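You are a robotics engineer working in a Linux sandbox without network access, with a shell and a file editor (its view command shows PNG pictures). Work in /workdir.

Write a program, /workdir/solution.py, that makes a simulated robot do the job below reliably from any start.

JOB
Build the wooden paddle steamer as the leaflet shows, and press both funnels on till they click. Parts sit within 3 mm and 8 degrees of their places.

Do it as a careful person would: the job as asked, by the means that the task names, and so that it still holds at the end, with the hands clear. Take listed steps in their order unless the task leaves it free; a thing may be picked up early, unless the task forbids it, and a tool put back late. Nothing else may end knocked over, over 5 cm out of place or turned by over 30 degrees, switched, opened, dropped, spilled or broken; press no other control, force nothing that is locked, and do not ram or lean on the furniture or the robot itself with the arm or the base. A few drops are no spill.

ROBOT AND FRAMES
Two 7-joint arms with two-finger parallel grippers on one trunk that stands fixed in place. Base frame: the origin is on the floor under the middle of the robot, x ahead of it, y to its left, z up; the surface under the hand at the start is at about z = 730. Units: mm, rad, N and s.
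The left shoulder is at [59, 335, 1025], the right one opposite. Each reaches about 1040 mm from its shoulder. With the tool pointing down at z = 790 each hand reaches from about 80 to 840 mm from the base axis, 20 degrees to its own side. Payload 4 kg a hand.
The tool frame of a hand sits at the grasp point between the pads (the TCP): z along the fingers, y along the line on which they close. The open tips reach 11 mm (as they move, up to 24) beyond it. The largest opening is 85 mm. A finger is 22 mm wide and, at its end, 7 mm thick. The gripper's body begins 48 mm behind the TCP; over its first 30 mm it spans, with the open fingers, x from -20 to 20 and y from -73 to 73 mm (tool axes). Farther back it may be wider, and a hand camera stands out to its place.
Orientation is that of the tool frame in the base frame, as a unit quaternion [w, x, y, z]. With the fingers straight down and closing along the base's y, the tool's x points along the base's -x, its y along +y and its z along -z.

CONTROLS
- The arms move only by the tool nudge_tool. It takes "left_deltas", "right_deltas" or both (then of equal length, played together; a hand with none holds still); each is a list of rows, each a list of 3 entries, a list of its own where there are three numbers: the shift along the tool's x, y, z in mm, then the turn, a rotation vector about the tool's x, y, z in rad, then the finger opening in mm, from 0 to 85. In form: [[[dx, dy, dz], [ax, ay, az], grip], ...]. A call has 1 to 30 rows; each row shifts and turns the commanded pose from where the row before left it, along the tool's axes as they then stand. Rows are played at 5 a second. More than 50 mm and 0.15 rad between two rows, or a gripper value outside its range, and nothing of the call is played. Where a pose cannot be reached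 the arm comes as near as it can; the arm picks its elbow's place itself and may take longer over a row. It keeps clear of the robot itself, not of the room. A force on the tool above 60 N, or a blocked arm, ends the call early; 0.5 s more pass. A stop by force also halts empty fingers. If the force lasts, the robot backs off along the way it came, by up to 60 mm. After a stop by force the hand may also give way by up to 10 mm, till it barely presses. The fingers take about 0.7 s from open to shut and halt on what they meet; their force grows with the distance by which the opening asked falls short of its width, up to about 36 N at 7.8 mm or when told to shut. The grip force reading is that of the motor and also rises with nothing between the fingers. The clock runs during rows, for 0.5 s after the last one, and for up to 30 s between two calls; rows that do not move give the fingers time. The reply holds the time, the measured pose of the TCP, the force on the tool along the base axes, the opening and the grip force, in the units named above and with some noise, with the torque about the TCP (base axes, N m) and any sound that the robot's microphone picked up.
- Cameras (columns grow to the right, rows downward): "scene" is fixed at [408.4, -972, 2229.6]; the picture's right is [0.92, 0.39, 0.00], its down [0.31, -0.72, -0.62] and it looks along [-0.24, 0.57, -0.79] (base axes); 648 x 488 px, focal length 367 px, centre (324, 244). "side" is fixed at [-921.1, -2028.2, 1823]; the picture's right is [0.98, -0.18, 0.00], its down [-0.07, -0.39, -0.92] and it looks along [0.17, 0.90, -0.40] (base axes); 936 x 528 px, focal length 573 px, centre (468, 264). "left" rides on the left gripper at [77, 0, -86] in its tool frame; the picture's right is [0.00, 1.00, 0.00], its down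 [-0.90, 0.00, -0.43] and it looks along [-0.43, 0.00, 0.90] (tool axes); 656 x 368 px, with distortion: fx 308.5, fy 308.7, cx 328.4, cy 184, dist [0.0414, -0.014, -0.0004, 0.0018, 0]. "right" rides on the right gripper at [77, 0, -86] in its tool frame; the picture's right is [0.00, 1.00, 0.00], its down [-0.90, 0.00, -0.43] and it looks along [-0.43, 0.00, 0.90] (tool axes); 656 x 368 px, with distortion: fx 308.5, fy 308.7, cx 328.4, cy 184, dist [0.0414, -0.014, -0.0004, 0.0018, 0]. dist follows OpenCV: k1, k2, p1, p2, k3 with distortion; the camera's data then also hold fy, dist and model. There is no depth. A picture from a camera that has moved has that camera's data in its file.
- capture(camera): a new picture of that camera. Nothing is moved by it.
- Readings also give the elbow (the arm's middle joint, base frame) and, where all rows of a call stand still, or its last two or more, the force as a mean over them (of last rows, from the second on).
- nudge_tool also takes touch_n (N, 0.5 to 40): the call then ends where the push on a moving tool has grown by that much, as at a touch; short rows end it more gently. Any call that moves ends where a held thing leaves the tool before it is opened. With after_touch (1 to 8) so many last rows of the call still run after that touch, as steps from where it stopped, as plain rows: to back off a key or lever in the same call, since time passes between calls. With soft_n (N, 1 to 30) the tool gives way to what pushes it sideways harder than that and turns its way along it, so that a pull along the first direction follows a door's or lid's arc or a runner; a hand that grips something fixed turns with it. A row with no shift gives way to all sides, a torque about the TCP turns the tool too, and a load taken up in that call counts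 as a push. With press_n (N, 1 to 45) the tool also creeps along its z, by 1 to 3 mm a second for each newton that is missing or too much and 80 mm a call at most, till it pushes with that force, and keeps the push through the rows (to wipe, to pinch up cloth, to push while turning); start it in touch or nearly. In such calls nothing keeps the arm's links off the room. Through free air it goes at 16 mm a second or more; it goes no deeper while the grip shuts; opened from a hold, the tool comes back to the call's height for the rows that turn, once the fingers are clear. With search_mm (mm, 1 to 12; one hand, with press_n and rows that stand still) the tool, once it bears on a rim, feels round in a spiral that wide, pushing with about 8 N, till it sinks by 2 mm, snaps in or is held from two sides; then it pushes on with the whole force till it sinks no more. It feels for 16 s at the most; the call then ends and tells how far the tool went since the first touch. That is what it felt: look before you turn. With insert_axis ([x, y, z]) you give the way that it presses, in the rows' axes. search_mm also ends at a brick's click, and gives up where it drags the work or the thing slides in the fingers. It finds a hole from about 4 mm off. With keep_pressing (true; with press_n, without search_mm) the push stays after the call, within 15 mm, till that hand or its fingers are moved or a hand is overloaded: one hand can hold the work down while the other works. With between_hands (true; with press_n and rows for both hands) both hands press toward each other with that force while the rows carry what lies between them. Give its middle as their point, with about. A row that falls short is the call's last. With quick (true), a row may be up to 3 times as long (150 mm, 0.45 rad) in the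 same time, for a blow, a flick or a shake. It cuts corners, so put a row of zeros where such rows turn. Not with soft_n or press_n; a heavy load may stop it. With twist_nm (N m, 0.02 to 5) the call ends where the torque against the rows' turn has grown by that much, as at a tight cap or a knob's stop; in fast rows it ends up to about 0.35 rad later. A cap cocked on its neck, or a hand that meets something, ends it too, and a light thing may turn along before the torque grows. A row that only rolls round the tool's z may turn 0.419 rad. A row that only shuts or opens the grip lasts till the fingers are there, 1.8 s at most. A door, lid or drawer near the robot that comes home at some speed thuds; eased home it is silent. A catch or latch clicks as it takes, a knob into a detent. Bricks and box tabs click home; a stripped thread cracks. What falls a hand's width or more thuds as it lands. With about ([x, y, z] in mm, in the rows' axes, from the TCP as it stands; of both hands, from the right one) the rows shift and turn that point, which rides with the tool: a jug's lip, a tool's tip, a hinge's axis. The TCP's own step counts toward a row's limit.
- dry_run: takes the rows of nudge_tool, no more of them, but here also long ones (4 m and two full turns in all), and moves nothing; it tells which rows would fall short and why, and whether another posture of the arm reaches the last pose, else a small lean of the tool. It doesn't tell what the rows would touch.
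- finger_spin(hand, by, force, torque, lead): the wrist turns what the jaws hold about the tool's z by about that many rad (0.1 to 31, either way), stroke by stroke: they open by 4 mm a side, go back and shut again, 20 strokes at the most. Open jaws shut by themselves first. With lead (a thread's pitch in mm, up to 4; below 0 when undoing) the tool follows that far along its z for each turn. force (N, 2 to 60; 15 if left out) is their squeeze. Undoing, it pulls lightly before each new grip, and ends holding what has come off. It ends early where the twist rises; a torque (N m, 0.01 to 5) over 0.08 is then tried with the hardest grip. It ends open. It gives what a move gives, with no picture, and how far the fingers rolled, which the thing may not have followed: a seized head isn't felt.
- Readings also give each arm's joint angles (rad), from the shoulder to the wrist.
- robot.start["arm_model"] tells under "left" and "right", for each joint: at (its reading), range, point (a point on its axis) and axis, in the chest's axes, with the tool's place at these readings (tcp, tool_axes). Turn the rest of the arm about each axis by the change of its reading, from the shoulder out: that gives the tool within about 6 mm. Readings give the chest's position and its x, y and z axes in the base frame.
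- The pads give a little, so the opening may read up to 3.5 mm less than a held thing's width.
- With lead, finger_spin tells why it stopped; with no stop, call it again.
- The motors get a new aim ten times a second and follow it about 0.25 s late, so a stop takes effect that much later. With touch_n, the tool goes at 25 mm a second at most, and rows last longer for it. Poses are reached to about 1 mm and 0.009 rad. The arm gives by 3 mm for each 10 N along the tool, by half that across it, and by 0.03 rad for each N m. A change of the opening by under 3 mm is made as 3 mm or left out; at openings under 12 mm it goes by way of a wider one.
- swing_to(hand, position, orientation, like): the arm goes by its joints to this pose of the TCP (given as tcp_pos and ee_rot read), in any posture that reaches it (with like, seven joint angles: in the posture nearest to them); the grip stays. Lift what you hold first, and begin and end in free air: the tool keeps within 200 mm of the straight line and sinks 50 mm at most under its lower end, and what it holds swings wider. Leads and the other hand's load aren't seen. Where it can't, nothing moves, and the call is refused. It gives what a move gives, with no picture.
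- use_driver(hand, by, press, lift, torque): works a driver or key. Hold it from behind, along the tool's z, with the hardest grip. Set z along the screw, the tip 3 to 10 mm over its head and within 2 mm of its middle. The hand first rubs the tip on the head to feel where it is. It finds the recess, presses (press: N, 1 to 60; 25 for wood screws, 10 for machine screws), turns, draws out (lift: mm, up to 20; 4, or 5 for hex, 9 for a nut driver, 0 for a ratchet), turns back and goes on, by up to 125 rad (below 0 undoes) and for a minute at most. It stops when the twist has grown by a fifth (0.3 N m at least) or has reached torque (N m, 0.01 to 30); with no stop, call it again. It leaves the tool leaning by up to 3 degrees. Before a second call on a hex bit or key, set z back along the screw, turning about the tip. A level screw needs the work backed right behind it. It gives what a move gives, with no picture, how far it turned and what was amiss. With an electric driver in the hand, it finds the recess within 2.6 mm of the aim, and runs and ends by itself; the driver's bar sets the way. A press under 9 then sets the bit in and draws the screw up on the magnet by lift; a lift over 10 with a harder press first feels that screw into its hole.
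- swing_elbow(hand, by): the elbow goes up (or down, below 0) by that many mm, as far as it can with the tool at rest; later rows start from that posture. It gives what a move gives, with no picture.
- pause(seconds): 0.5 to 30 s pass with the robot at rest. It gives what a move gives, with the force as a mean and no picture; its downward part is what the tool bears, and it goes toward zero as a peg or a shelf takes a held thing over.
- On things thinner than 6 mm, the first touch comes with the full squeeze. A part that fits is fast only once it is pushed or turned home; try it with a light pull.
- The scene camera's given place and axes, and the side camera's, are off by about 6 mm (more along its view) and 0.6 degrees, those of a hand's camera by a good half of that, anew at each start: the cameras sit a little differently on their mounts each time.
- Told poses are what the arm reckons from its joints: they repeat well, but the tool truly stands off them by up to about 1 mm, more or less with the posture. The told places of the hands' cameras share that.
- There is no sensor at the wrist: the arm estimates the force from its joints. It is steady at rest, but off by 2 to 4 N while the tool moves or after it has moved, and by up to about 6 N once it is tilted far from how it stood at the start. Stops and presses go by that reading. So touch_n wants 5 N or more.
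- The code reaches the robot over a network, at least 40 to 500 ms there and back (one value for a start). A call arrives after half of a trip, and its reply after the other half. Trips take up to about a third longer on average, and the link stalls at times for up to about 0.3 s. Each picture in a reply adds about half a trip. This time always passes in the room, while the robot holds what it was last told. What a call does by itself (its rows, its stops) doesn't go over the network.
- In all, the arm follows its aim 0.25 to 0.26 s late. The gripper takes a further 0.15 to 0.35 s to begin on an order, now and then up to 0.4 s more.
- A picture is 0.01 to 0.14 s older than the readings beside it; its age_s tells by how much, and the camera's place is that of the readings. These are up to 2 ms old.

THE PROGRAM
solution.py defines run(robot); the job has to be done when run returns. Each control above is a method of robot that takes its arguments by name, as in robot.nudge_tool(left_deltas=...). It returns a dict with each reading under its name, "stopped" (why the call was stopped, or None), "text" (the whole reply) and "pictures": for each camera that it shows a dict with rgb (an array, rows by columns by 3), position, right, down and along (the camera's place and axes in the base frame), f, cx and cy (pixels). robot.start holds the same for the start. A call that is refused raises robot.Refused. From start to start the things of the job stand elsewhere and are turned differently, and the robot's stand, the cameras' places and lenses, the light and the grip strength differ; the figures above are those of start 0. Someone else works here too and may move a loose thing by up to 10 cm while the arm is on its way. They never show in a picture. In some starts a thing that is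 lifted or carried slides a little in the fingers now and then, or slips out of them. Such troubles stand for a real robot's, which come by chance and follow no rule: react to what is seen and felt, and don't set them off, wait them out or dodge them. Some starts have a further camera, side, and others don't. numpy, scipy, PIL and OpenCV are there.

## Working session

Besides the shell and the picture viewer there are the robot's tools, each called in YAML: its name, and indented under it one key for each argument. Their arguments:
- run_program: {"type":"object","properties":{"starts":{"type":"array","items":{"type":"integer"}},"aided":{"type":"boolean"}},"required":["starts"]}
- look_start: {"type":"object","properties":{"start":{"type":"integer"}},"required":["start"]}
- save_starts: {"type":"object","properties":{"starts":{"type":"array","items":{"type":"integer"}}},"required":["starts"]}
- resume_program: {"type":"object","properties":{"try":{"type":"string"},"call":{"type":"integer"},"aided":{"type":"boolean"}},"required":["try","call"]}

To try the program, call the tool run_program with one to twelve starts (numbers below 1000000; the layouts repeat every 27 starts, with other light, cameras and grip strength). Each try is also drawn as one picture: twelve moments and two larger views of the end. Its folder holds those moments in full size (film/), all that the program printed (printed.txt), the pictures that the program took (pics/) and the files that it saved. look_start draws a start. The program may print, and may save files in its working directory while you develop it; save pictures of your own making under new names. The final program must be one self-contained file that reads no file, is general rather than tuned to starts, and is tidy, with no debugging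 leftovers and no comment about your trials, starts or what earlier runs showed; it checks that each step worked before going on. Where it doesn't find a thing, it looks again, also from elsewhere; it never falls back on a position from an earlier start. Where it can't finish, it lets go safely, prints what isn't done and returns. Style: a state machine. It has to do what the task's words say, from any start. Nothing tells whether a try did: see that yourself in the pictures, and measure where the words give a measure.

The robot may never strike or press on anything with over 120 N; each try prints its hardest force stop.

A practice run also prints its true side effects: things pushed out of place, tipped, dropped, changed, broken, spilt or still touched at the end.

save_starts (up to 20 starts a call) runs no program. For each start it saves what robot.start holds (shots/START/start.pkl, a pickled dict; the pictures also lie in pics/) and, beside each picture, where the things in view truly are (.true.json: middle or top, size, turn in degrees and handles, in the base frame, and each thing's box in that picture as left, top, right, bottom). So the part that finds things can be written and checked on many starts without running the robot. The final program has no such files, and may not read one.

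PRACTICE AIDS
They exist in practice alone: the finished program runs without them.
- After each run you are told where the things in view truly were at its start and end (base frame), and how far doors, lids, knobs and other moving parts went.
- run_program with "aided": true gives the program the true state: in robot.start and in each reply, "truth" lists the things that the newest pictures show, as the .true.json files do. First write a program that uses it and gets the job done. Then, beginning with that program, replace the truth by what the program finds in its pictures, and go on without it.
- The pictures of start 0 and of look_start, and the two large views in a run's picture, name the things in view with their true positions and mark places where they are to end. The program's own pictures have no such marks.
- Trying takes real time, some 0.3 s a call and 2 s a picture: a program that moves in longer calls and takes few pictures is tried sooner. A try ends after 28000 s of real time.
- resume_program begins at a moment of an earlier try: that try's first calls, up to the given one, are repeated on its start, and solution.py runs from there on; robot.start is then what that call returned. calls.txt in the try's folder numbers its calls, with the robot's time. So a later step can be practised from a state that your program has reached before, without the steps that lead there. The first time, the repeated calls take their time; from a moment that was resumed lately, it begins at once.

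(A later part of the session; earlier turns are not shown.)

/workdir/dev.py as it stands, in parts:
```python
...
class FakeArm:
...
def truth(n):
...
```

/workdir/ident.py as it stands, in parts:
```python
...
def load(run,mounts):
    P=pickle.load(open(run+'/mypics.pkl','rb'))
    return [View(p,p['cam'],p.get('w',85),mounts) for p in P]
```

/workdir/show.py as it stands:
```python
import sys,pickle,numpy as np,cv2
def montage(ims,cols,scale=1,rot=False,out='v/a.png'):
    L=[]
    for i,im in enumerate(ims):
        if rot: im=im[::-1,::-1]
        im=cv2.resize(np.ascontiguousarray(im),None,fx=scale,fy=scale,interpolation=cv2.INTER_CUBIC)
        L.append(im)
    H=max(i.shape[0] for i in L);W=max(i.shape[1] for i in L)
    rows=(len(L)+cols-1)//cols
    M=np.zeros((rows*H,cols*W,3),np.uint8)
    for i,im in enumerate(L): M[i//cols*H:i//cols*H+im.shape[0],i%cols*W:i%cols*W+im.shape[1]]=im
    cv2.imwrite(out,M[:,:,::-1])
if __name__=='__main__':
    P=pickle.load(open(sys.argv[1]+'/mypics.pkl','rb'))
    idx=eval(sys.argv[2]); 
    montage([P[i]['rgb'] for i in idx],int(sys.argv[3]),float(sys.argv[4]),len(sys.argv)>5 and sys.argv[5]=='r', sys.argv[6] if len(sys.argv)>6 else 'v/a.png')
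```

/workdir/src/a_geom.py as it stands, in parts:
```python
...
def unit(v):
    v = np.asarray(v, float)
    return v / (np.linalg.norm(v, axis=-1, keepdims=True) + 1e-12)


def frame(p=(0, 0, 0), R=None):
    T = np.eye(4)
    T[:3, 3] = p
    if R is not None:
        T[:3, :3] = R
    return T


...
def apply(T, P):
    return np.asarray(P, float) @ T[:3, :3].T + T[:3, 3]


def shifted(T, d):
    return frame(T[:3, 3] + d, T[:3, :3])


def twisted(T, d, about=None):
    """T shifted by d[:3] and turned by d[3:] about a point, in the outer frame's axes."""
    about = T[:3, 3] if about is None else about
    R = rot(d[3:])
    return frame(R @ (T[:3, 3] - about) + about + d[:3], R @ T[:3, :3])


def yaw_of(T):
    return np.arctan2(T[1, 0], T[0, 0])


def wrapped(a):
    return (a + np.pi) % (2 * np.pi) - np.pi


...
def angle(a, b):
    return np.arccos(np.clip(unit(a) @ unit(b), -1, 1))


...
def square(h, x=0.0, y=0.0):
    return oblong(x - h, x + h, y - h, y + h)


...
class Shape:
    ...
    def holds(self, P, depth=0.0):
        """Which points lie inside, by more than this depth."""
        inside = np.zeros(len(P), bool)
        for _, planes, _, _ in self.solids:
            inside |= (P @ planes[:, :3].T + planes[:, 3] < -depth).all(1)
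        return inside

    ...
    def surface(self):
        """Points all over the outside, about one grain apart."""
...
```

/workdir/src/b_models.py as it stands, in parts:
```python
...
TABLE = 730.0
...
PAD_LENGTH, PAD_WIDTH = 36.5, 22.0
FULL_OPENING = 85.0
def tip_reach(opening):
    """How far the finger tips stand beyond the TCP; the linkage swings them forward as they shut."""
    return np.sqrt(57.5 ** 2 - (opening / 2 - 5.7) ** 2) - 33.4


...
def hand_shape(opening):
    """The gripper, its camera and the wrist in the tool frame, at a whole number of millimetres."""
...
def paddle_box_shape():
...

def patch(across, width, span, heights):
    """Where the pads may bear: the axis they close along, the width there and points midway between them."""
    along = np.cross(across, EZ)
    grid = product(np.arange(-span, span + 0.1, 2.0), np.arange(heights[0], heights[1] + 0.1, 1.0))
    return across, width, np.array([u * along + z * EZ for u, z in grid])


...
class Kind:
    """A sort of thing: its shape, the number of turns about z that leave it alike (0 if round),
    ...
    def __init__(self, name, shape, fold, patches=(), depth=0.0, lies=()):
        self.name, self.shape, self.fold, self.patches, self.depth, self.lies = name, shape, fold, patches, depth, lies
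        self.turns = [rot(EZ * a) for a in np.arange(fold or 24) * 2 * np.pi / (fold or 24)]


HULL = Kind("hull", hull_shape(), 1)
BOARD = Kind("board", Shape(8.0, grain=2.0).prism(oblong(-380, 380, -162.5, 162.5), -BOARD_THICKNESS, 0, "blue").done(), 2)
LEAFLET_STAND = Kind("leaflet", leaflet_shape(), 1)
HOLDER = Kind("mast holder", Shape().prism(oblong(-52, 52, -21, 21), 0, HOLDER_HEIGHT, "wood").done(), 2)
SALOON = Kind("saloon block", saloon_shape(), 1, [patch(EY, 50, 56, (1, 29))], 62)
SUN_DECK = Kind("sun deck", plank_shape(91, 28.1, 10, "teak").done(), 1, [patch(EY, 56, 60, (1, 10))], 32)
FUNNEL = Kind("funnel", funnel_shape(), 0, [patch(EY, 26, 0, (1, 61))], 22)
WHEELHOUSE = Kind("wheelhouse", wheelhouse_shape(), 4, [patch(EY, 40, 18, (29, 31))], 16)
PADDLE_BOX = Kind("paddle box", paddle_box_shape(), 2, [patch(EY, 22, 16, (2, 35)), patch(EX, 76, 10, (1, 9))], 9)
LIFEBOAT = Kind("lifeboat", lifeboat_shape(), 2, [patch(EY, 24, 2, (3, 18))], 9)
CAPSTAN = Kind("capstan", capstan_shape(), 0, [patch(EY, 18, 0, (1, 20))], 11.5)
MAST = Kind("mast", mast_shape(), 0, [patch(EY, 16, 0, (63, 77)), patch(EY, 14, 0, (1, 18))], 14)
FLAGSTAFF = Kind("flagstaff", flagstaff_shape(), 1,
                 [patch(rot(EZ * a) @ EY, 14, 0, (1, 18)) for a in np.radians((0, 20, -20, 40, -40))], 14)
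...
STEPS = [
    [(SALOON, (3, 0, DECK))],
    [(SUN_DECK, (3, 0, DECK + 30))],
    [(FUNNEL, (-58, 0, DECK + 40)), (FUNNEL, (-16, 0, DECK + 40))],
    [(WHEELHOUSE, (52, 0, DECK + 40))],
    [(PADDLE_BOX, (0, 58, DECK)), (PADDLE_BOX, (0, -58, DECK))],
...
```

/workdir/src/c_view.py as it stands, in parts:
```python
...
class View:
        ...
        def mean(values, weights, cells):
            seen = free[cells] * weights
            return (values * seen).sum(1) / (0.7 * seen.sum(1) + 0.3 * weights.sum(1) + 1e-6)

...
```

```bash
cd /workdir; cat > src/d_plan.py <<'E'


# ---------------------------------------------------------------- reach, room and grips

WRIST_TO_TCP = 309.5
STRETCH = 729.0
SPIN_RANGE = np.radians(150)
FINGERS_DOWN = np.diag([1.0, -1.0, -1.0])
LIFT_OFF = 16.0
HOVER = 7.0


def attitude(spin, lean=(0, 0, 0)):
    """Tool axes: fingers down with the camera toward the bearing spin, then leant by a rotation vector."""
    return rot(lean) @ rot(EZ * spin) @ FINGERS_DOWN


def spin_and_lean(R):
    lean = unit(np.cross(-EZ, R[:, 2])) * angle(-EZ, R[:, 2])
    return yaw_of(rot(-lean) @ R), lean


def bearing(arm, T):
    """Of the wrist, seen from the shoulder."""
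    x, y, _ = T[:3, 3] - WRIST_TO_TCP * T[:3, 2] - arm.shoulder
    return np.arctan2(y, x)


def spin_of(arm, T):
    """The spin at a pose, counted the way that the arm's last joint can turn to it."""
    return bearing(arm, T) + wrapped(spin_and_lean(T[:3, :3])[0] - bearing(arm, T))


def strain(arm, poses, rise):
    """A price for working at each of these poses and up to rise above it; infinite where out of reach."""
    fingers = poses[:, :3, 2]
    wrist = poses[:, :3, 3] - WRIST_TO_TCP * fingers - arm.shoulder
    stretch = np.maximum(np.linalg.norm(wrist, axis=1), np.linalg.norm(wrist + rise * EZ, axis=1))
    outward = unit(wrist * (1, 1, 0))
    sides = poses[:, :3, 0] - fingers * poses[:, 2:3, 0] / (poses[:, 2:3, 2] - 1)
    spin = abs(wrapped(np.arctan2(sides[:, 1], sides[:, 0]) - np.arctan2(wrist[:, 1], wrist[:, 0])))
    kink = np.arccos(np.clip((stretch ** 2 + 314.4 ** 2 - 420.8 ** 2) / (2 * stretch * 314.4), -1, 1))
    dip = kink - np.arcsin(np.clip(wrist[:, 2] / stretch, -1, 1))
    forearm = outward * np.cos(dip)[:, None] - EZ * np.sin(dip)[:, None]
    bend = np.arccos(np.clip((forearm * fingers).sum(1), -1, 1))
    price = (np.maximum(stretch - 705, 0) / 18) ** 2 + np.maximum(spin - 1.7, 0) + 4 * np.maximum(0.6 - bend, 0)
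    return np.where((stretch < STRETCH) & (spin < SPIN_RANGE) & (bend > 0.25) & (bend < 1.95), price, np.inf)


def within_reach(arm, T):
    """The pose, with the hand leant about its TCP as far as the arm's length demands."""
    ray = T[:3, 3] - arm.shoulder
    far = np.linalg.norm(ray)
    most = np.arccos(np.clip((far ** 2 + WRIST_TO_TCP ** 2 - STRETCH ** 2) / (2 * far * WRIST_TO_TCP), -1, 1))
    excess = max(angle(T[:3, 2], ray) - most, 0)
    return twisted(T, np.r_[0, 0, 0, excess * unit(np.cross(T[:3, 2], ray))])


class Terrain:
    """The height of all that stands on a square of the table, grown sideways by some margins."""

    def __init__(self, things, middle, half, cell, margins):
        self.corner, self.cell, self.count = np.asarray(middle[:2]) - half, cell, int(2 * half / cell)
        self.margins = np.array(margins, np.float32)
        height = np.full((self.count, self.count), TABLE, np.float32)
        for shape, pose in things:
            P = apply(pose, shape.surface)
            P = P[(abs(P[:, :2] - middle[:2]) < half).all(1)]
            np.maximum.at(height, self.cells(P), P[:, 2])
        height = cv2.morphologyEx(height, cv2.MORPH_CLOSE, np.ones((3, 3)))
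        sizes = [2 * round(margin / cell) + 1 for margin in margins]
        self.layers = np.dstack([cv2.dilate(height, cv2.getStructuringElement(cv2.MORPH_ELLIPSE, (n, n))) for n in sizes])

    def cells(self, P):
        return tuple(np.clip((P[..., i] - self.corner[i]) / self.cell, 0, self.count - 1).astype(int) for i in (0, 1))

    def gaps(self, P):
        """How high the points stand over the terrain, for each margin."""
        return P[..., 2:] - self.layers[self.cells(P)]

    def room(self, P):
        """How many of the margins a cloud of points keeps; its lowest points may come close to the ground."""
        slack = 1.2 + 0.25 * (P[..., 2:] - P[..., 2:].min(-2, keepdims=True))
        return (self.gaps(P) >= np.minimum(self.margins, slack)).all(-2).sum(-1)


def underside(P, cell=2.5):
    """The lowest of the points over each small square."""
    P = P[np.argsort(P[:, 2])]
    key = np.round(P[:, :2] / cell).astype(int) @ (1, 4096)
    return P[np.unique(key, return_index=True)[1]]


def route(arm, start, goal, terrain, body, margin):
    """Poses from start to goal that keep the points of body (tool frame) over the terrain and stay low."""
    (spin, lean), (_, lean_to) = spin_and_lean(start[:3, :3]), spin_and_lean(goal[:3, :3])
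    spin = arm.spin + wrapped(spin - arm.spin) if start is arm.pose else spin_of(arm, start)
    turn = spin_of(arm, goal) - spin
    way = goal[:3, 3] - start[:3, 3]
    count = 2 + int(max(np.linalg.norm(way) / 15, abs(turn) / 0.1, np.linalg.norm(lean_to - lean) / 0.06))
    line = [frame(start[:3, 3] + t * way, attitude(spin + t * turn, lean + t * (lean_to - lean)))
            for t in np.linspace(0, 1, count)]
    level = np.array([T[2, 3] for T in line])

    def raised(T, height):
        return within_reach(arm, shifted(T, EZ * (height - T[2, 3])))

    for _ in range(3):
        level = level + [max(0, margin - terrain.gaps(apply(raised(T, z), body)).min()) for T, z in zip(line, level)]
        level = np.minimum(np.maximum.accumulate(level), np.maximum.accumulate(level[::-1])[::-1])
    level = np.max([level, np.r_[level[1:], 0], np.r_[0, level[:-1]]], axis=0)
    up = [raised(start, z) for z in np.arange(start[2, 3], level[0], 20)[1:]]
    down = [raised(goal, z) for z in np.arange(goal[2, 3], level[-1], 20)[::-1]]
    return up + [raised(T, z) for T, z in zip(line, level)] + down


class Grip:
    """One way to hold a part: the tool's pose in the part's frame, the width held and a price."""

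    def __init__(self, tool, width, price):
        self.tool, self.width, self.price = tool, width, price
        self.undersides = {}

    def hand(self, opening, up):
        """The points of the hand that may meet something, in the part's frame, whose axis up is vertical."""
        key = opening, tuple(np.round(up, 1))
        if key not in self.undersides:
            level = rot(unit(np.cross(up, EZ) + 1e-6 * EX) * angle(up, EZ))
            points = underside(apply(frame(R=level) @ self.tool, hand_shape(opening).surface))
            self.undersides[key] = (points @ level).astype(np.float32)
        return self.undersides[key]


@lru_cache(maxsize=None)
def grips(kind):
    """Ways to hold a part so that the pads bear well on it and the rest of the hand keeps off it."""
    found = []
    body = kind.shape.surface[::5]
    for (across, width, points), side, pitch in product(kind.patches, (1, -1), np.radians(np.arange(-48, 49, 8))):
        if side < 0 and kind.fold != 1:
            continue
        fingers = rot(side * across * pitch) @ -EZ
        R = np.column_stack([np.cross(side * across, fingers), side * across, fingers])
        along = np.cross(across, EZ)
        span, low, high = (points @ along).max(), points[:, 2].min(), points[:, 2].max()
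        for offset, height in product(np.arange(-(span // 12), span // 12 + 1) * 12, kind.tip_heights(low, high)):
            tip = (offset + 8 * fingers @ along) * along + (height + 11 * abs(np.sin(pitch))) * EZ
            local = (points - tip) @ R
            borne = points[(abs(local[:, 0]) <= PAD_WIDTH / 2) & (local[:, 2] <= 0) & (local[:, 2] >= -PAD_LENGTH)]
            tool = frame(tip - tip_reach(width) * fingers, R)
            if len(borne) < 6 or hand_shape(width).holds(apply(inv(tool), body), 1.5).any():
                continue
            spread = np.sqrt(borne.var(0).sum())
            off_centre = abs((borne.mean(0) - kind.shape.middle) @ along)
            found.append(Grip(tool, width, (pitch / 0.5) ** 2 + (6 / spread) ** 2 + (off_centre / 16) ** 2))
    return found


ROOM_MARGINS = (1.5, 3, 5, 8)
ROOM_PRICES = np.array([np.inf, 5, 1.8, 0.6, 0])


class Plan:
    """Which arm takes a part how, with which openings, and the pose in which the part is put down."""

    def __init__(self, price, arm, grip, part, opening, goal, release):
        self.price, self.arm, self.grip, self.part = price, arm, grip, part
        self.opening, self.goal, self.release = opening, goal, release

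    @property
    def take(self):
        return self.part @ self.grip.tool

    @property
    def put(self):
        return self.goal @ self.grip.tool


def stance_prices(arms, grip, poses, terrain, own, gaps, rise):
    """For a part at each of these poses: each arm's price for the grip, and the best opening round it."""
    tools = poses @ grip.tool
    prices = np.array([strain(arm, tools, rise) for arm in arms])
    rooms = np.full((len(gaps), len(poses)), np.inf)
    openings = np.minimum(grip.width + 2 * np.array(list(gaps)), FULL_OPENING).round().astype(int)
    k = np.flatnonzero(np.isfinite(prices).any(0))

    def room(ground, opening, k):
        R, p = poses[k, :3, :3].astype(np.float32), poses[k, None, :3, 3].astype(np.float32)
        return ground.room(grip.hand(opening, poses[k[0], 2, :3]) @ R.transpose(0, 2, 1) + p)

    if len(k):
        shut = room(terrain, grip.width, k)
        k, shut = k[shut > 0], shut[shut > 0]
    for i, (opening, extra) in enumerate(zip(openings, gaps.values())):
        if len(k) and room(own, opening, k[:1])[0]:
            rooms[i, k] = ROOM_PRICES[np.minimum(shut, room(terrain, opening, k))] + extra
    return prices + rooms.min(0), openings[rooms.argmin(0)]


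def plans(arms, kind, part, goal, around, rise):
    """All ways to move a part from its pose to the goal, the best first."""
    ends = []
    for pose, gaps, height in ((part, {8: 0, 4.5: 0.8}, LIFT_OFF + kind.stuck), (goal, {5: 0, 3: 0.4}, rise)):
        poses = np.array([pose @ frame(R=R) for R in kind.turns])
        terrain = Terrain(around, pose[:3, 3], 300, 1.0, ROOM_MARGINS)
        own = Terrain([(kind.shape, shifted(pose, 200 * EZ))], pose[:3, 3], 150, 1.0, (1,))
        own.layers -= 200
        ends.append((poses, terrain, own, gaps, height))
    found = []
    for grip in grips(kind):
        taking, openings = stance_prices(arms, grip, *ends[0])
        if not np.isfinite(taking).any():
            continue
        putting, releases = stance_prices(arms, grip, *ends[1])
        bearings = [np.arctan2(*(poses @ grip.tool)[:, 1::-1, 1].T) for poses, *_ in ends]
        turning = 0.3 * abs(wrapped(bearings[0][:, None] - bearings[1]))
        for arm, take, put in zip(arms, taking, putting):
            total = grip.price + take[:, None] + put + turning
            i, j = np.unravel_index(total.argmin(), total.shape)
            if np.isfinite(total[i, j]):
                found.append(Plan(total[i, j], arm, grip, ends[0][0][i], openings[i], ends[1][0][j], releases[j]))
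    return sorted(found, key=lambda plan: plan.price)
E
python - <<'E'
s=open('/workdir/src/b_models.py').read()
s=s.replace('''        self.turns = [rot(EZ * a) for a in np.arange(fold or 24) * 2 * np.pi / (fold or 24)]
''','''        self.turns = [rot(EZ * a) for a in np.arange(fold or 24) * 2 * np.pi / (fold or 24)]
        self.stuck = -shape.corners[:, 2].min()

    def tip_heights(self, low, high):
        """Where the finger tips may end beside a patch that spans these heights."""
        return np.unique(np.clip(high - np.array([34, 27, 20, 14, 10]), max(low - 2, 1.8), None))
''')
open('/workdir/src/b_models.py','w').write(s)
E
cat >> dev.py <<'E'
def fake_arms():
    A=[FakeArm('left'),FakeArm('right')]
    for a,g in zip(A,(1,-1)): a.shoulder=np.array([60,330*g,1025.])
    return A
def layout(n):
    H=[T for k,T in truth(n) if k is HULL][0];H0=[T for k,T in truth(0) if k is HULL][0]
    return [(k,H@inv(H0)@T) for k,T in truth(0)]+[(LEAFLET_STAND,H@frame((0,231.7,-9)))],H
E
cat > t5.py <<'E'
from dev import *
A=fake_arms()
for k in(SALOON,SUN_DECK,FUNNEL,WHEELHOUSE,PADDLE_BOX,LIFEBOAT,CAPSTAN,MAST,FLAGSTAFF):
    t=time.time();print(k.name,len(grips(k)),round(time.time()-t,1),end='; ')
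print(len(hand_shape(40).surface))
def sim(n,verbose):
    items,H=layout(n);placed=[];line=''
    for step in STEPS:
        for kind,seat in step:
            t=time.time();best=None;goal=H@frame(seat)
            for i,(k,T) in enumerate(items):
                if k is kind and i not in placed:
                    P=plans(A,kind,T,goal,[(k2.shape,T2) for j,(k2,T2) in enumerate(items) if j!=i],kind.depth+HOVER)
                    if P and(best is None or P[0].price<best[0].price): best=P[0],i
                    last=i
            if best is None:
                line+=f' {kind.name[:4]}:NONE';placed.append(last);items[last]=(kind,goal);continue
            p,i=best;placed.append(i);items[i]=(kind,p.goal)
            pitch=np.degrees(np.arcsin(p.grip.tool[2,0]))
            line+=f' {kind.name[:4]}:{p.arm.name[0]}{p.price:.1f}/{pitch:.0f}'
            if verbose: print(kind.name,p.arm.name,f'{p.price:.1f} g{p.grip.price:.1f} w{p.grip.width} pitch {pitch:.0f}',p.grip.tool[:3,3],p.opening,p.release,np.degrees([spin_of(p.arm,p.take),spin_of(p.arm,p.put)]),f'{time.time()-t:.1f}s')
    print(n,H[:2,3],round(np.degrees(yaw_of(H))),line,flush=True)
if __name__=='__main__':
    for n in eval(sys.argv[1]): sim(n,len(sys.argv)>2)
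E
python t5.py [0] v
```

```text
saloon block 1170 1.8; sun deck 286 0.5; funnel 65 0.1; wheelhouse 39 0.1; paddle box 208 0.2; lifeboat 39 0.1; capstan 39 0.1; mast 69 0.2; flagstaff 312 0.2; 9412
saloon block right 0.4 g0.3 w50 pitch 0 [ 0.    0.   22.56] 66 60 [85. 82.] 12.0s
sun deck right 3.5 g2.9 w56 pitch 32 [ 6.15  0.   24.25] 72 66 [80. 82.] 1.5s
funnel right 0.4 g0.4 w26 pitch 0 [ 0.    0.   50.63] 42 36 [82. 82.] 3.9s
funnel left 1.1 g0.7 w26 pitch 16 [ 4.31  0.   52.75] 42 36 [-23. -98.] 0.8s
wheelhouse right 0.9 g0.9 w40 pitch 0 [ 0.    0.   49.29] 56 50 [ 4. -8.] 1.1s
paddle box right 6.3 g0.8 w22 pitch 16 [ 4.37  0.   40.96] 38 28 [72. 82.] 3.2s
paddle box right 1.6 g1.4 w76 pitch 16 [ 0.   -1.7  18.45] 85 85 [ 0. -8.] 0.8s
capstan right 1.8 g1.2 w18 pitch 0 [ 0.    0.   25.81] 34 28 [82. 82.] 2.0s
lifeboat left 6.0 g3.2 w24 pitch 32 [ 8.35  0.   27.77] 40 34 [ 76. -98.] 0.9s
mast left 2.5 g2.5 w16 pitch 16 [ 4.43  0.   87.15] 32 26 [-38. -38.] 3.0s
flagstaff left 2.7 g2.2 w14 pitch 8 [-2.1  -0.77 27.18] 30 24 [ 12. -78.] 1.0s
0 [626. -96.] -98  salo:r0.4/0 sun :r3.5/32 funn:r0.4/0 funn:l1.1/16 whee:r0.9/0 padd:r6.3/16 padd:r1.6/16 caps:r1.8/0 life:l6.0/32 mast:l2.5/16 flag:l2.7/8
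```

```bash
cd /workdir; python - <<'E'
s=open('/workdir/src/d_plan.py').read()
s=s.replace('''(off_centre / 16) ** 2))
    return found''','''(off_centre / 16) ** 2))
    return sorted(found, key=lambda grip: grip.price)''')
s=s.replace('''    for grip in grips(kind):
        taking''','''    for grip in grips(kind):
        if found and grip.price > min(plan.price for plan in found) + 1:
            break
        taking''')
open('/workdir/src/d_plan.py','w').write(s)
E
(python t5.py "range(0,27,2)" > v/p0.txt &  python t5.py "range(1,27,2)" > v/p1.txt; wait); cat v/p0.txt v/p1.txt | sed 's/.*9412//' | sort -n
```

```text
0 [626. -96.] -98  salo:r0.4/0 sun :r3.5/32 funn:r0.4/0 funn:l1.1/16 whee:r0.9/0 padd:r6.3/16 padd:r1.6/16 caps:r1.8/0 life:l6.0/32 mast:l2.5/16 flag:l2.7/8
1 [608. -31.] -93  salo:r0.5/8 sun :l3.3/24 funn:r0.4/0 funn:l0.6/8 whee:r0.9/0 padd:r8.1/32 padd:r3.0/-16 caps:r1.8/0 life:l6.0/32 mast:l2.0/8 flag:l2.2/0
2 [607.  81.] -82  salo:l1.8/32 sun :l0.8/0 funn:l0.4/0 funn:r0.5/8 whee:r1.6/8 padd:l6.3/-16 padd:l1.6/16 caps:r1.8/0 life:l6.0/32 mast:l1.9/0 flag:l2.2/0
3 [616. -26.] -93  salo:r0.7/16 sun :r5.1/40 funn:r0.4/0 funn:l0.6/8 whee:r0.9/0 padd:r8.1/32 padd:r3.0/-16 caps:r1.8/0 life:l6.0/32 mast:l2.0/8 flag:l2.2/0
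4 [618.  35.] -86  salo:l3.8/40 sun :l1.0/8 funn:l0.4/0 funn:r0.4/0 whee:r1.1/8 padd:r6.6/16 padd:r3.4/24 caps:r1.8/0 life:l6.0/32 mast:l2.0/8 flag:l2.2/0
5 [614. -88.] -100  salo:r0.4/0 sun :r2.9/32 funn:r0.4/0 funn:l1.1/16 whee:r0.9/0 padd:r6.6/-16 padd:r1.7/16 caps:r1.8/0 life:l6.0/32 mast:l2.5/16 flag:l2.6/0
6 [613.  94.] -80  salo:l1.8/32 sun :l0.8/0 funn:l0.4/0 funn:r0.5/8 whee:r3.0/16 padd:r8.2/-32 padd:l3.8/8 caps:r1.8/0 life:l6.1/32 mast:l1.9/0 flag:l2.2/0
7 [628. -30.] -94  salo:r1.0/16 sun :r5.9/48 funn:r0.4/0 funn:l0.8/16 whee:r1.0/0 padd:r8.1/32 padd:r3.0/-16 caps:r1.8/0 life:l6.0/32 mast:l2.3/8 flag:l2.2/0
8 [597. -31.] -92  salo:r0.4/0 sun :l1.5/16 funn:r0.4/0 funn:l0.5/8 whee:r0.9/0 padd:r8.1/32 padd:l3.0/24 caps:r1.8/0 life:l6.0/32 mast:l2.0/8 flag:l2.2/0
9 [614.  51.] -86  salo:l2.9/32 sun :l0.9/8 funn:l0.4/0 funn:r0.4/0 whee:r1.1/8 padd:r6.6/16 padd:l3.5/8 caps:r1.8/0 life:l6.0/32 mast:l2.0/8 flag:l2.2/0
10 [623.  83.] -81  salo:l2.1/32 sun :l0.8/0 funn:l0.4/0 funn:r0.5/8 whee:r3.0/16 padd:l7.3/-16 padd:l2.0/16 caps:r1.8/0 life:l6.0/32 mast:l2.0/-8 flag:l2.2/0
11 [618. 108.] -82  salo:l1.8/32 sun :l0.8/0 funn:l0.4/0 funn:r0.5/8 whee:r3.0/8 padd:l6.3/-16 padd:l1.7/16 caps:r1.8/0 life:l6.0/32 mast:l1.9/0 flag:l2.2/0
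12 [600. -19.] -91  salo:r0.5/8 sun :l1.3/16 funn:r0.4/0 funn:l0.5/8 whee:r0.9/0 padd:r8.1/32 padd:l2.9/24 caps:r1.8/0 life:l6.0/32 mast:l2.0/8 flag:l2.2/0
13 [600.  86.] -83  salo:l1.5/24 sun :l0.8/0 funn:l0.4/0 funn:r0.5/8 whee:r1.1/8 padd:l4.4/-16 padd:l3.8/8 caps:r1.8/0 life:l6.0/32 mast:l1.9/0 flag:l2.2/0
14 [596. -96.] -98  salo:r0.4/0 sun :r2.0/24 funn:r0.4/0 funn:l0.8/16 whee:r0.9/0 padd:r2.0/-16 padd:r1.8/16 caps:r1.8/0 life:l6.0/32 mast:l2.5/16 flag:l2.2/0
15 [599.  47.] -85  salo:l1.8/32 sun :l0.8/0 funn:l0.4/0 funn:r0.4/0 whee:r1.1/8 padd:r6.4/16 padd:r3.1/24 caps:r1.8/0 life:l6.0/32 mast:l1.9/0 flag:l2.2/0
16 [615.  73.] -82  salo:l1.9/32 sun :l0.8/0 funn:l0.4/0 funn:r0.5/8 whee:r2.2/8 padd:r6.7/-16 padd:l3.7/8 caps:r1.8/0 life:l6.1/32 mast:l2.0/0 flag:l2.2/0
17 [616.  78.] -84  salo:l2.1/32 sun :l0.8/0 funn:l0.4/0 funn:r0.5/8 whee:r1.5/8 padd:r8.3/-32 padd:l3.6/8 caps:r1.8/0 life:l6.0/32 mast:l1.9/0 flag:l2.2/0
18 [626.  91.] -82  salo:l2.3/32 sun :l0.8/0 funn:l0.4/0 funn:r0.5/8 whee:r3.0/16 padd:l7.2/-16 padd:l1.6/16 caps:r1.8/0 life:l6.0/32 mast:l1.9/0 flag:l2.2/0
19 [626. -98.] -99  salo:r0.4/0 sun :r3.4/32 funn:r0.4/0 funn:l1.1/16 whee:r0.9/0 padd:r6.3/16 padd:r1.6/16 caps:r1.8/0 life:l6.0/32 mast:l2.5/16 flag:l2.7/8
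20 [634.  64.] -85  salo:l4.4/40 sun :l1.3/16 funn:l0.5/8 funn:r0.5/8 whee:r2.3/8 padd:r7.3/16 padd:l3.4/8 caps:r1.8/0 life:l6.0/32 mast:l2.0/8 flag:l2.2/0
21 [609.  15.] -89  salo:r1.6/24 sun :l1.2/16 funn:r0.4/0 funn:l0.4/0 whee:r1.1/8 padd:NONE padd:r2.9/24 caps:r1.8/0 life:l6.0/32 mast:l2.0/8 flag:l2.2/0
22 [617. -56.] -95  salo:r0.5/8 sun :r4.1/40 funn:r0.4/0 funn:l0.8/16 whee:r0.9/0 padd:r6.3/16 padd:r1.9/16 caps:r1.8/0 life:l6.0/32 mast:l2.5/16 flag:l2.2/0
23 [622.  67.] -84  salo:l2.9/32 sun :l0.9/8 funn:l0.4/0 funn:r0.5/8 whee:r1.8/8 padd:r8.3/-32 padd:l3.6/8 caps:r1.8/0 life:l6.0/32 mast:l2.0/8 flag:l2.2/0
24 [617.  17.] -89  salo:r2.5/24 sun :l1.5/16 funn:l0.5/8 funn:r0.4/0 whee:r1.1/8 padd:NONE padd:r3.3/24 caps:r1.8/0 life:l6.0/32 mast:l2.0/8 flag:l2.2/0
25 [609. -37.] -95  salo:r0.4/0 sun :r4.0/40 funn:r0.4/0 funn:l0.7/8 whee:r0.9/0 padd:r6.3/16 padd:l2.7/16 caps:r1.8/0 life:l6.0/32 mast:l2.0/8 flag:l2.2/0
26 [594. -57.] -95  salo:r0.4/0 sun :r2.8/24 funn:r0.4/0 funn:l0.6/8 whee:r0.9/0 padd:r6.3/16 padd:r3.2/-16 caps:r1.8/0 life:l6.0/32 mast:l2.0/8 flag:l2.2/0
```

```bash
cd /workdir; python - <<'E'
s=open('/workdir/src/d_plan.py').read()
s=s.replace("np.arange(-(span // 12), span // 12 + 1) * 12, kind.tip_heights(low, high)","np.linspace(-span, span, 7 if span > 9 else 1), kind.tip_heights(low, high)")
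open('/workdir/src/d_plan.py','w').write(s)
s=open('/workdir/src/b_models.py').read()
s=s.replace('''PADDLE_BOX = Kind("paddle box", paddle_box_shape(), 2, [patch(EY, 22, 16, (2, 35)), patch(EX, 76, 10, (1, 9))], 9)''','''PADDLE_BOX = Kind("paddle box", paddle_box_shape(), 2, [patch(EY, 22, 22, (2, 37), 37), patch(EX, 76, 10, (1, 6))], 9)''')
s=s.replace('''def patch(across, width, span, heights):''','''def patch(across, width, span, heights, within=np.inf):''')
s=s.replace("for u, z in grid])","for u, z in grid if np.hypot(u, z) <= within])")
s=s.replace("[34, 27, 20, 14, 10]","[34, 27, 21, 17, 13, 10]")
s=s.replace("patch(EY, 50, 56, (1, 29))","patch(EY, 50, 42, (1, 29))").replace("patch(EY, 56, 60, (1, 10))","patch(EY, 56, 42, (1, 10))")
open('/workdir/src/b_models.py','w').write(s)
E
cat > t6.py <<'E'
from dev import *
A=fake_arms()
items,H=layout(24)
items=[(k,T) for k,T in items if k not in(SALOON,SUN_DECK,FUNNEL,WHEELHOUSE)]+[(k,H@frame(s)) for st in STEPS[:4] for k,s in st]
for kind,seat in STEPS[4][:1]+STEPS[5]:
  for i,(k,T) in enumerate(items):
    if k is kind:
        goal=H@frame(seat);around=[(k2.shape,T2) for j,(k2,T2) in enumerate(items) if j!=i]
        ends=[]
        for pose,gaps in((T,{8:0,4.5:.8}),(goal,{5:0,2.5:.4})):
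            own = Terrain([(kind.shape, shifted(pose, 200 * EZ))], pose[:3, 3], 150, 1.0, (1,));own.layers-=200
            ends.append((np.array([pose@frame(R=R) for R in kind.turns[:2]]),Terrain(around,pose[:3,3],300,1.,ROOM_MARGINS),own,gaps,16))
        R=[]
        for g in grips(kind):
            a,b=[stance_prices(A,g,*e)[0].min(1) for e in ends]
            R.append((g.price+min(a+b),g.price,g.width,round(np.degrees(np.arcsin(g.tool[2,0]))),apply(g.tool,EZ*tip_reach(g.width)).round(),a,b))
        print(kind.name,T[:2,3])
        for w in {r[2] for r in R}:
            for r in sorted([r for r in R if r[2]==w],key=lambda r:(r[0],r[1]))[:5]: print('  %.1f %.1f'%r[:2],*r[2:])
E
python t6.py
```

```text
paddle box [570.75 296.2 ]
  7.8 1.9 76 -8 [0. 6. 3.] [ 0. inf] [5.92 5.91]
  inf 0.9 76 0 [0. 0. 2.] [ 0. inf] [inf inf]
  inf 1.1 76 -8 [ 0. -1.  3.] [0.6 inf] [inf inf]
  inf 1.1 76 8 [0. 1. 3.] [0.58  inf] [inf inf]
  inf 1.2 76 -8 [0. 2. 3.] [ 0. inf] [ inf 2.71]
  7.4 4.3 22 -32 [19.  0. 33.] [0.   0.69] [ inf 2.35]
  7.5 0.7 22 -8 [-6.  0. 12.] [ 0. inf] [6.8 5.7]
  7.8 0.8 22 -8 [-6.  0. 18.] [ 0. inf] [6.95 5.7 ]
  7.9 0.7 22 8 [ 6.  0. 12.] [ 0. inf] [7.23 5.4 ]
  8.0 0.9 22 -8 [-6.  0. 22.] [ 0. inf] [7.05 5.7 ]
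paddle box [ 577.21 -268.74]
  3.9 1.2 76 -8 [0. 2. 3.] [inf  0.] [ inf 2.71]
  7.8 1.9 76 -8 [0. 6. 3.] [inf  0.] [5.92 5.91]
  inf 0.9 76 0 [0. 0. 2.] [inf  0.] [inf inf]
  inf 1.1 76 -8 [ 0. -1.  3.] [inf  0.] [inf inf]
  inf 1.1 76 8 [0. 1. 3.] [ inf 0.48] [inf inf]
  6.1 0.7 22 8 [ 6.  0. 12.] [inf  0.] [7.23 5.4 ]
  6.2 0.8 22 8 [ 6.  0. 18.] [inf  0.] [7.37 5.4 ]
  6.2 0.8 22 16 [-2.  0. 19.] [inf  0.] [inf 5.4]
  6.3 0.9 22 8 [ 6.  0. 22.] [inf  0.] [7.47 5.4 ]
  6.3 0.9 22 16 [-2.  0. 23.] [inf  0.] [inf 5.4]
capstan [ 637.35 -252.13]
  1.8 1.2 18 0 [0. 0. 2.] [inf  0.] [inf 0.6]
  1.9 1.3 18 0 [0. 0. 3.] [inf  0.] [inf 0.6]
  2.2 1.6 18 -8 [1. 0. 3.] [inf  0.] [1.35 0.6 ]
  2.3 1.6 18 8 [-1.  0.  3.] [ inf 0.09] [inf 0.6]
  2.4 1.8 18 -8 [1. 0. 5.] [inf  0.] [1.36 0.6 ]
lifeboat [631.06 292.59]
  7.7 5.7 24 40 [-7.  0. 15.] [2.  1.8] [ 0. inf]
  inf 1.5 24 0 [-2.  0.  2.] [inf inf] [0.81  inf]
  inf 1.6 24 8 [-3.  0.  3.] [inf inf] [ 0. inf]
  inf 1.8 24 -8 [-1.  0.  3.] [inf inf] [0.14  inf]
  inf 1.9 24 0 [-2.  0.  5.] [inf inf] [0.6 inf]
```

```bash
cd /workdir; ls runs/008_start0/pics | head -8; ls runs/008_start0/pics | wc -l; du -sh runs/008_start0/*; df -h . | tail -1; python - <<'E'
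import pickle,numpy as np
from PIL import Image
import glob
P=pickle.load(open('runs/008_start0/mypics.pkl','rb'))
f=sorted(glob.glob('runs/008_start0/pics/*.png'))
print([np.abs(np.array(Image.open(g))[...,:3].astype(int)-P[0]['rgb']).max() if np.array(Image.open(g)).shape[:2]==P[0]['rgb'].shape[:2] else None for g in f[:6]])
s=pickle.load(open('shots/0/start.pkl','rb'));print(s['text'][-400:])
E
```

```text
000_left.json
000_left.png
000_right.json
000_right.png
000_scene.json
000_scene.png
000_side.json
000_side.png
72
8.0K	runs/008_start0/calls.txt
3.5M	runs/008_start0/film
1.5M	runs/008_start0/film.png
23M	runs/008_start0/mypics.pkl
14M	runs/008_start0/pics
12K	runs/008_start0/printed.txt
8.0K	runs/008_start0/solution.py
/dev/vda        252G  1.7G   80G   3% /
[np.int64(229), np.int64(247), None, None, np.int64(0), np.int64(244)]
_pos: [428.7, -166.7, 1079.0]
right_ee_rot: [0.001, 0.0, 1.0, 0.001]
right_wrist_force: [-0.1, -0.1, -0.1]
right_moment: [0.03, 0.0, 0.01]
right_grip_width: 85.3
right_grasp_force: 0.0
right_joint angles: [-0.253, 0.349, -0.946, 1.478, 0.281, 1.457, 2.447]
right_elbow: [192.0, -372.1, 1422.1]
chest position: [0.0, -0.0, 1024.9]
chest axes: [[1.0, 0.0004, 0.0], [-0.0004, 1.0, 0.0], [0.0, 0.0, 1.0]]
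```

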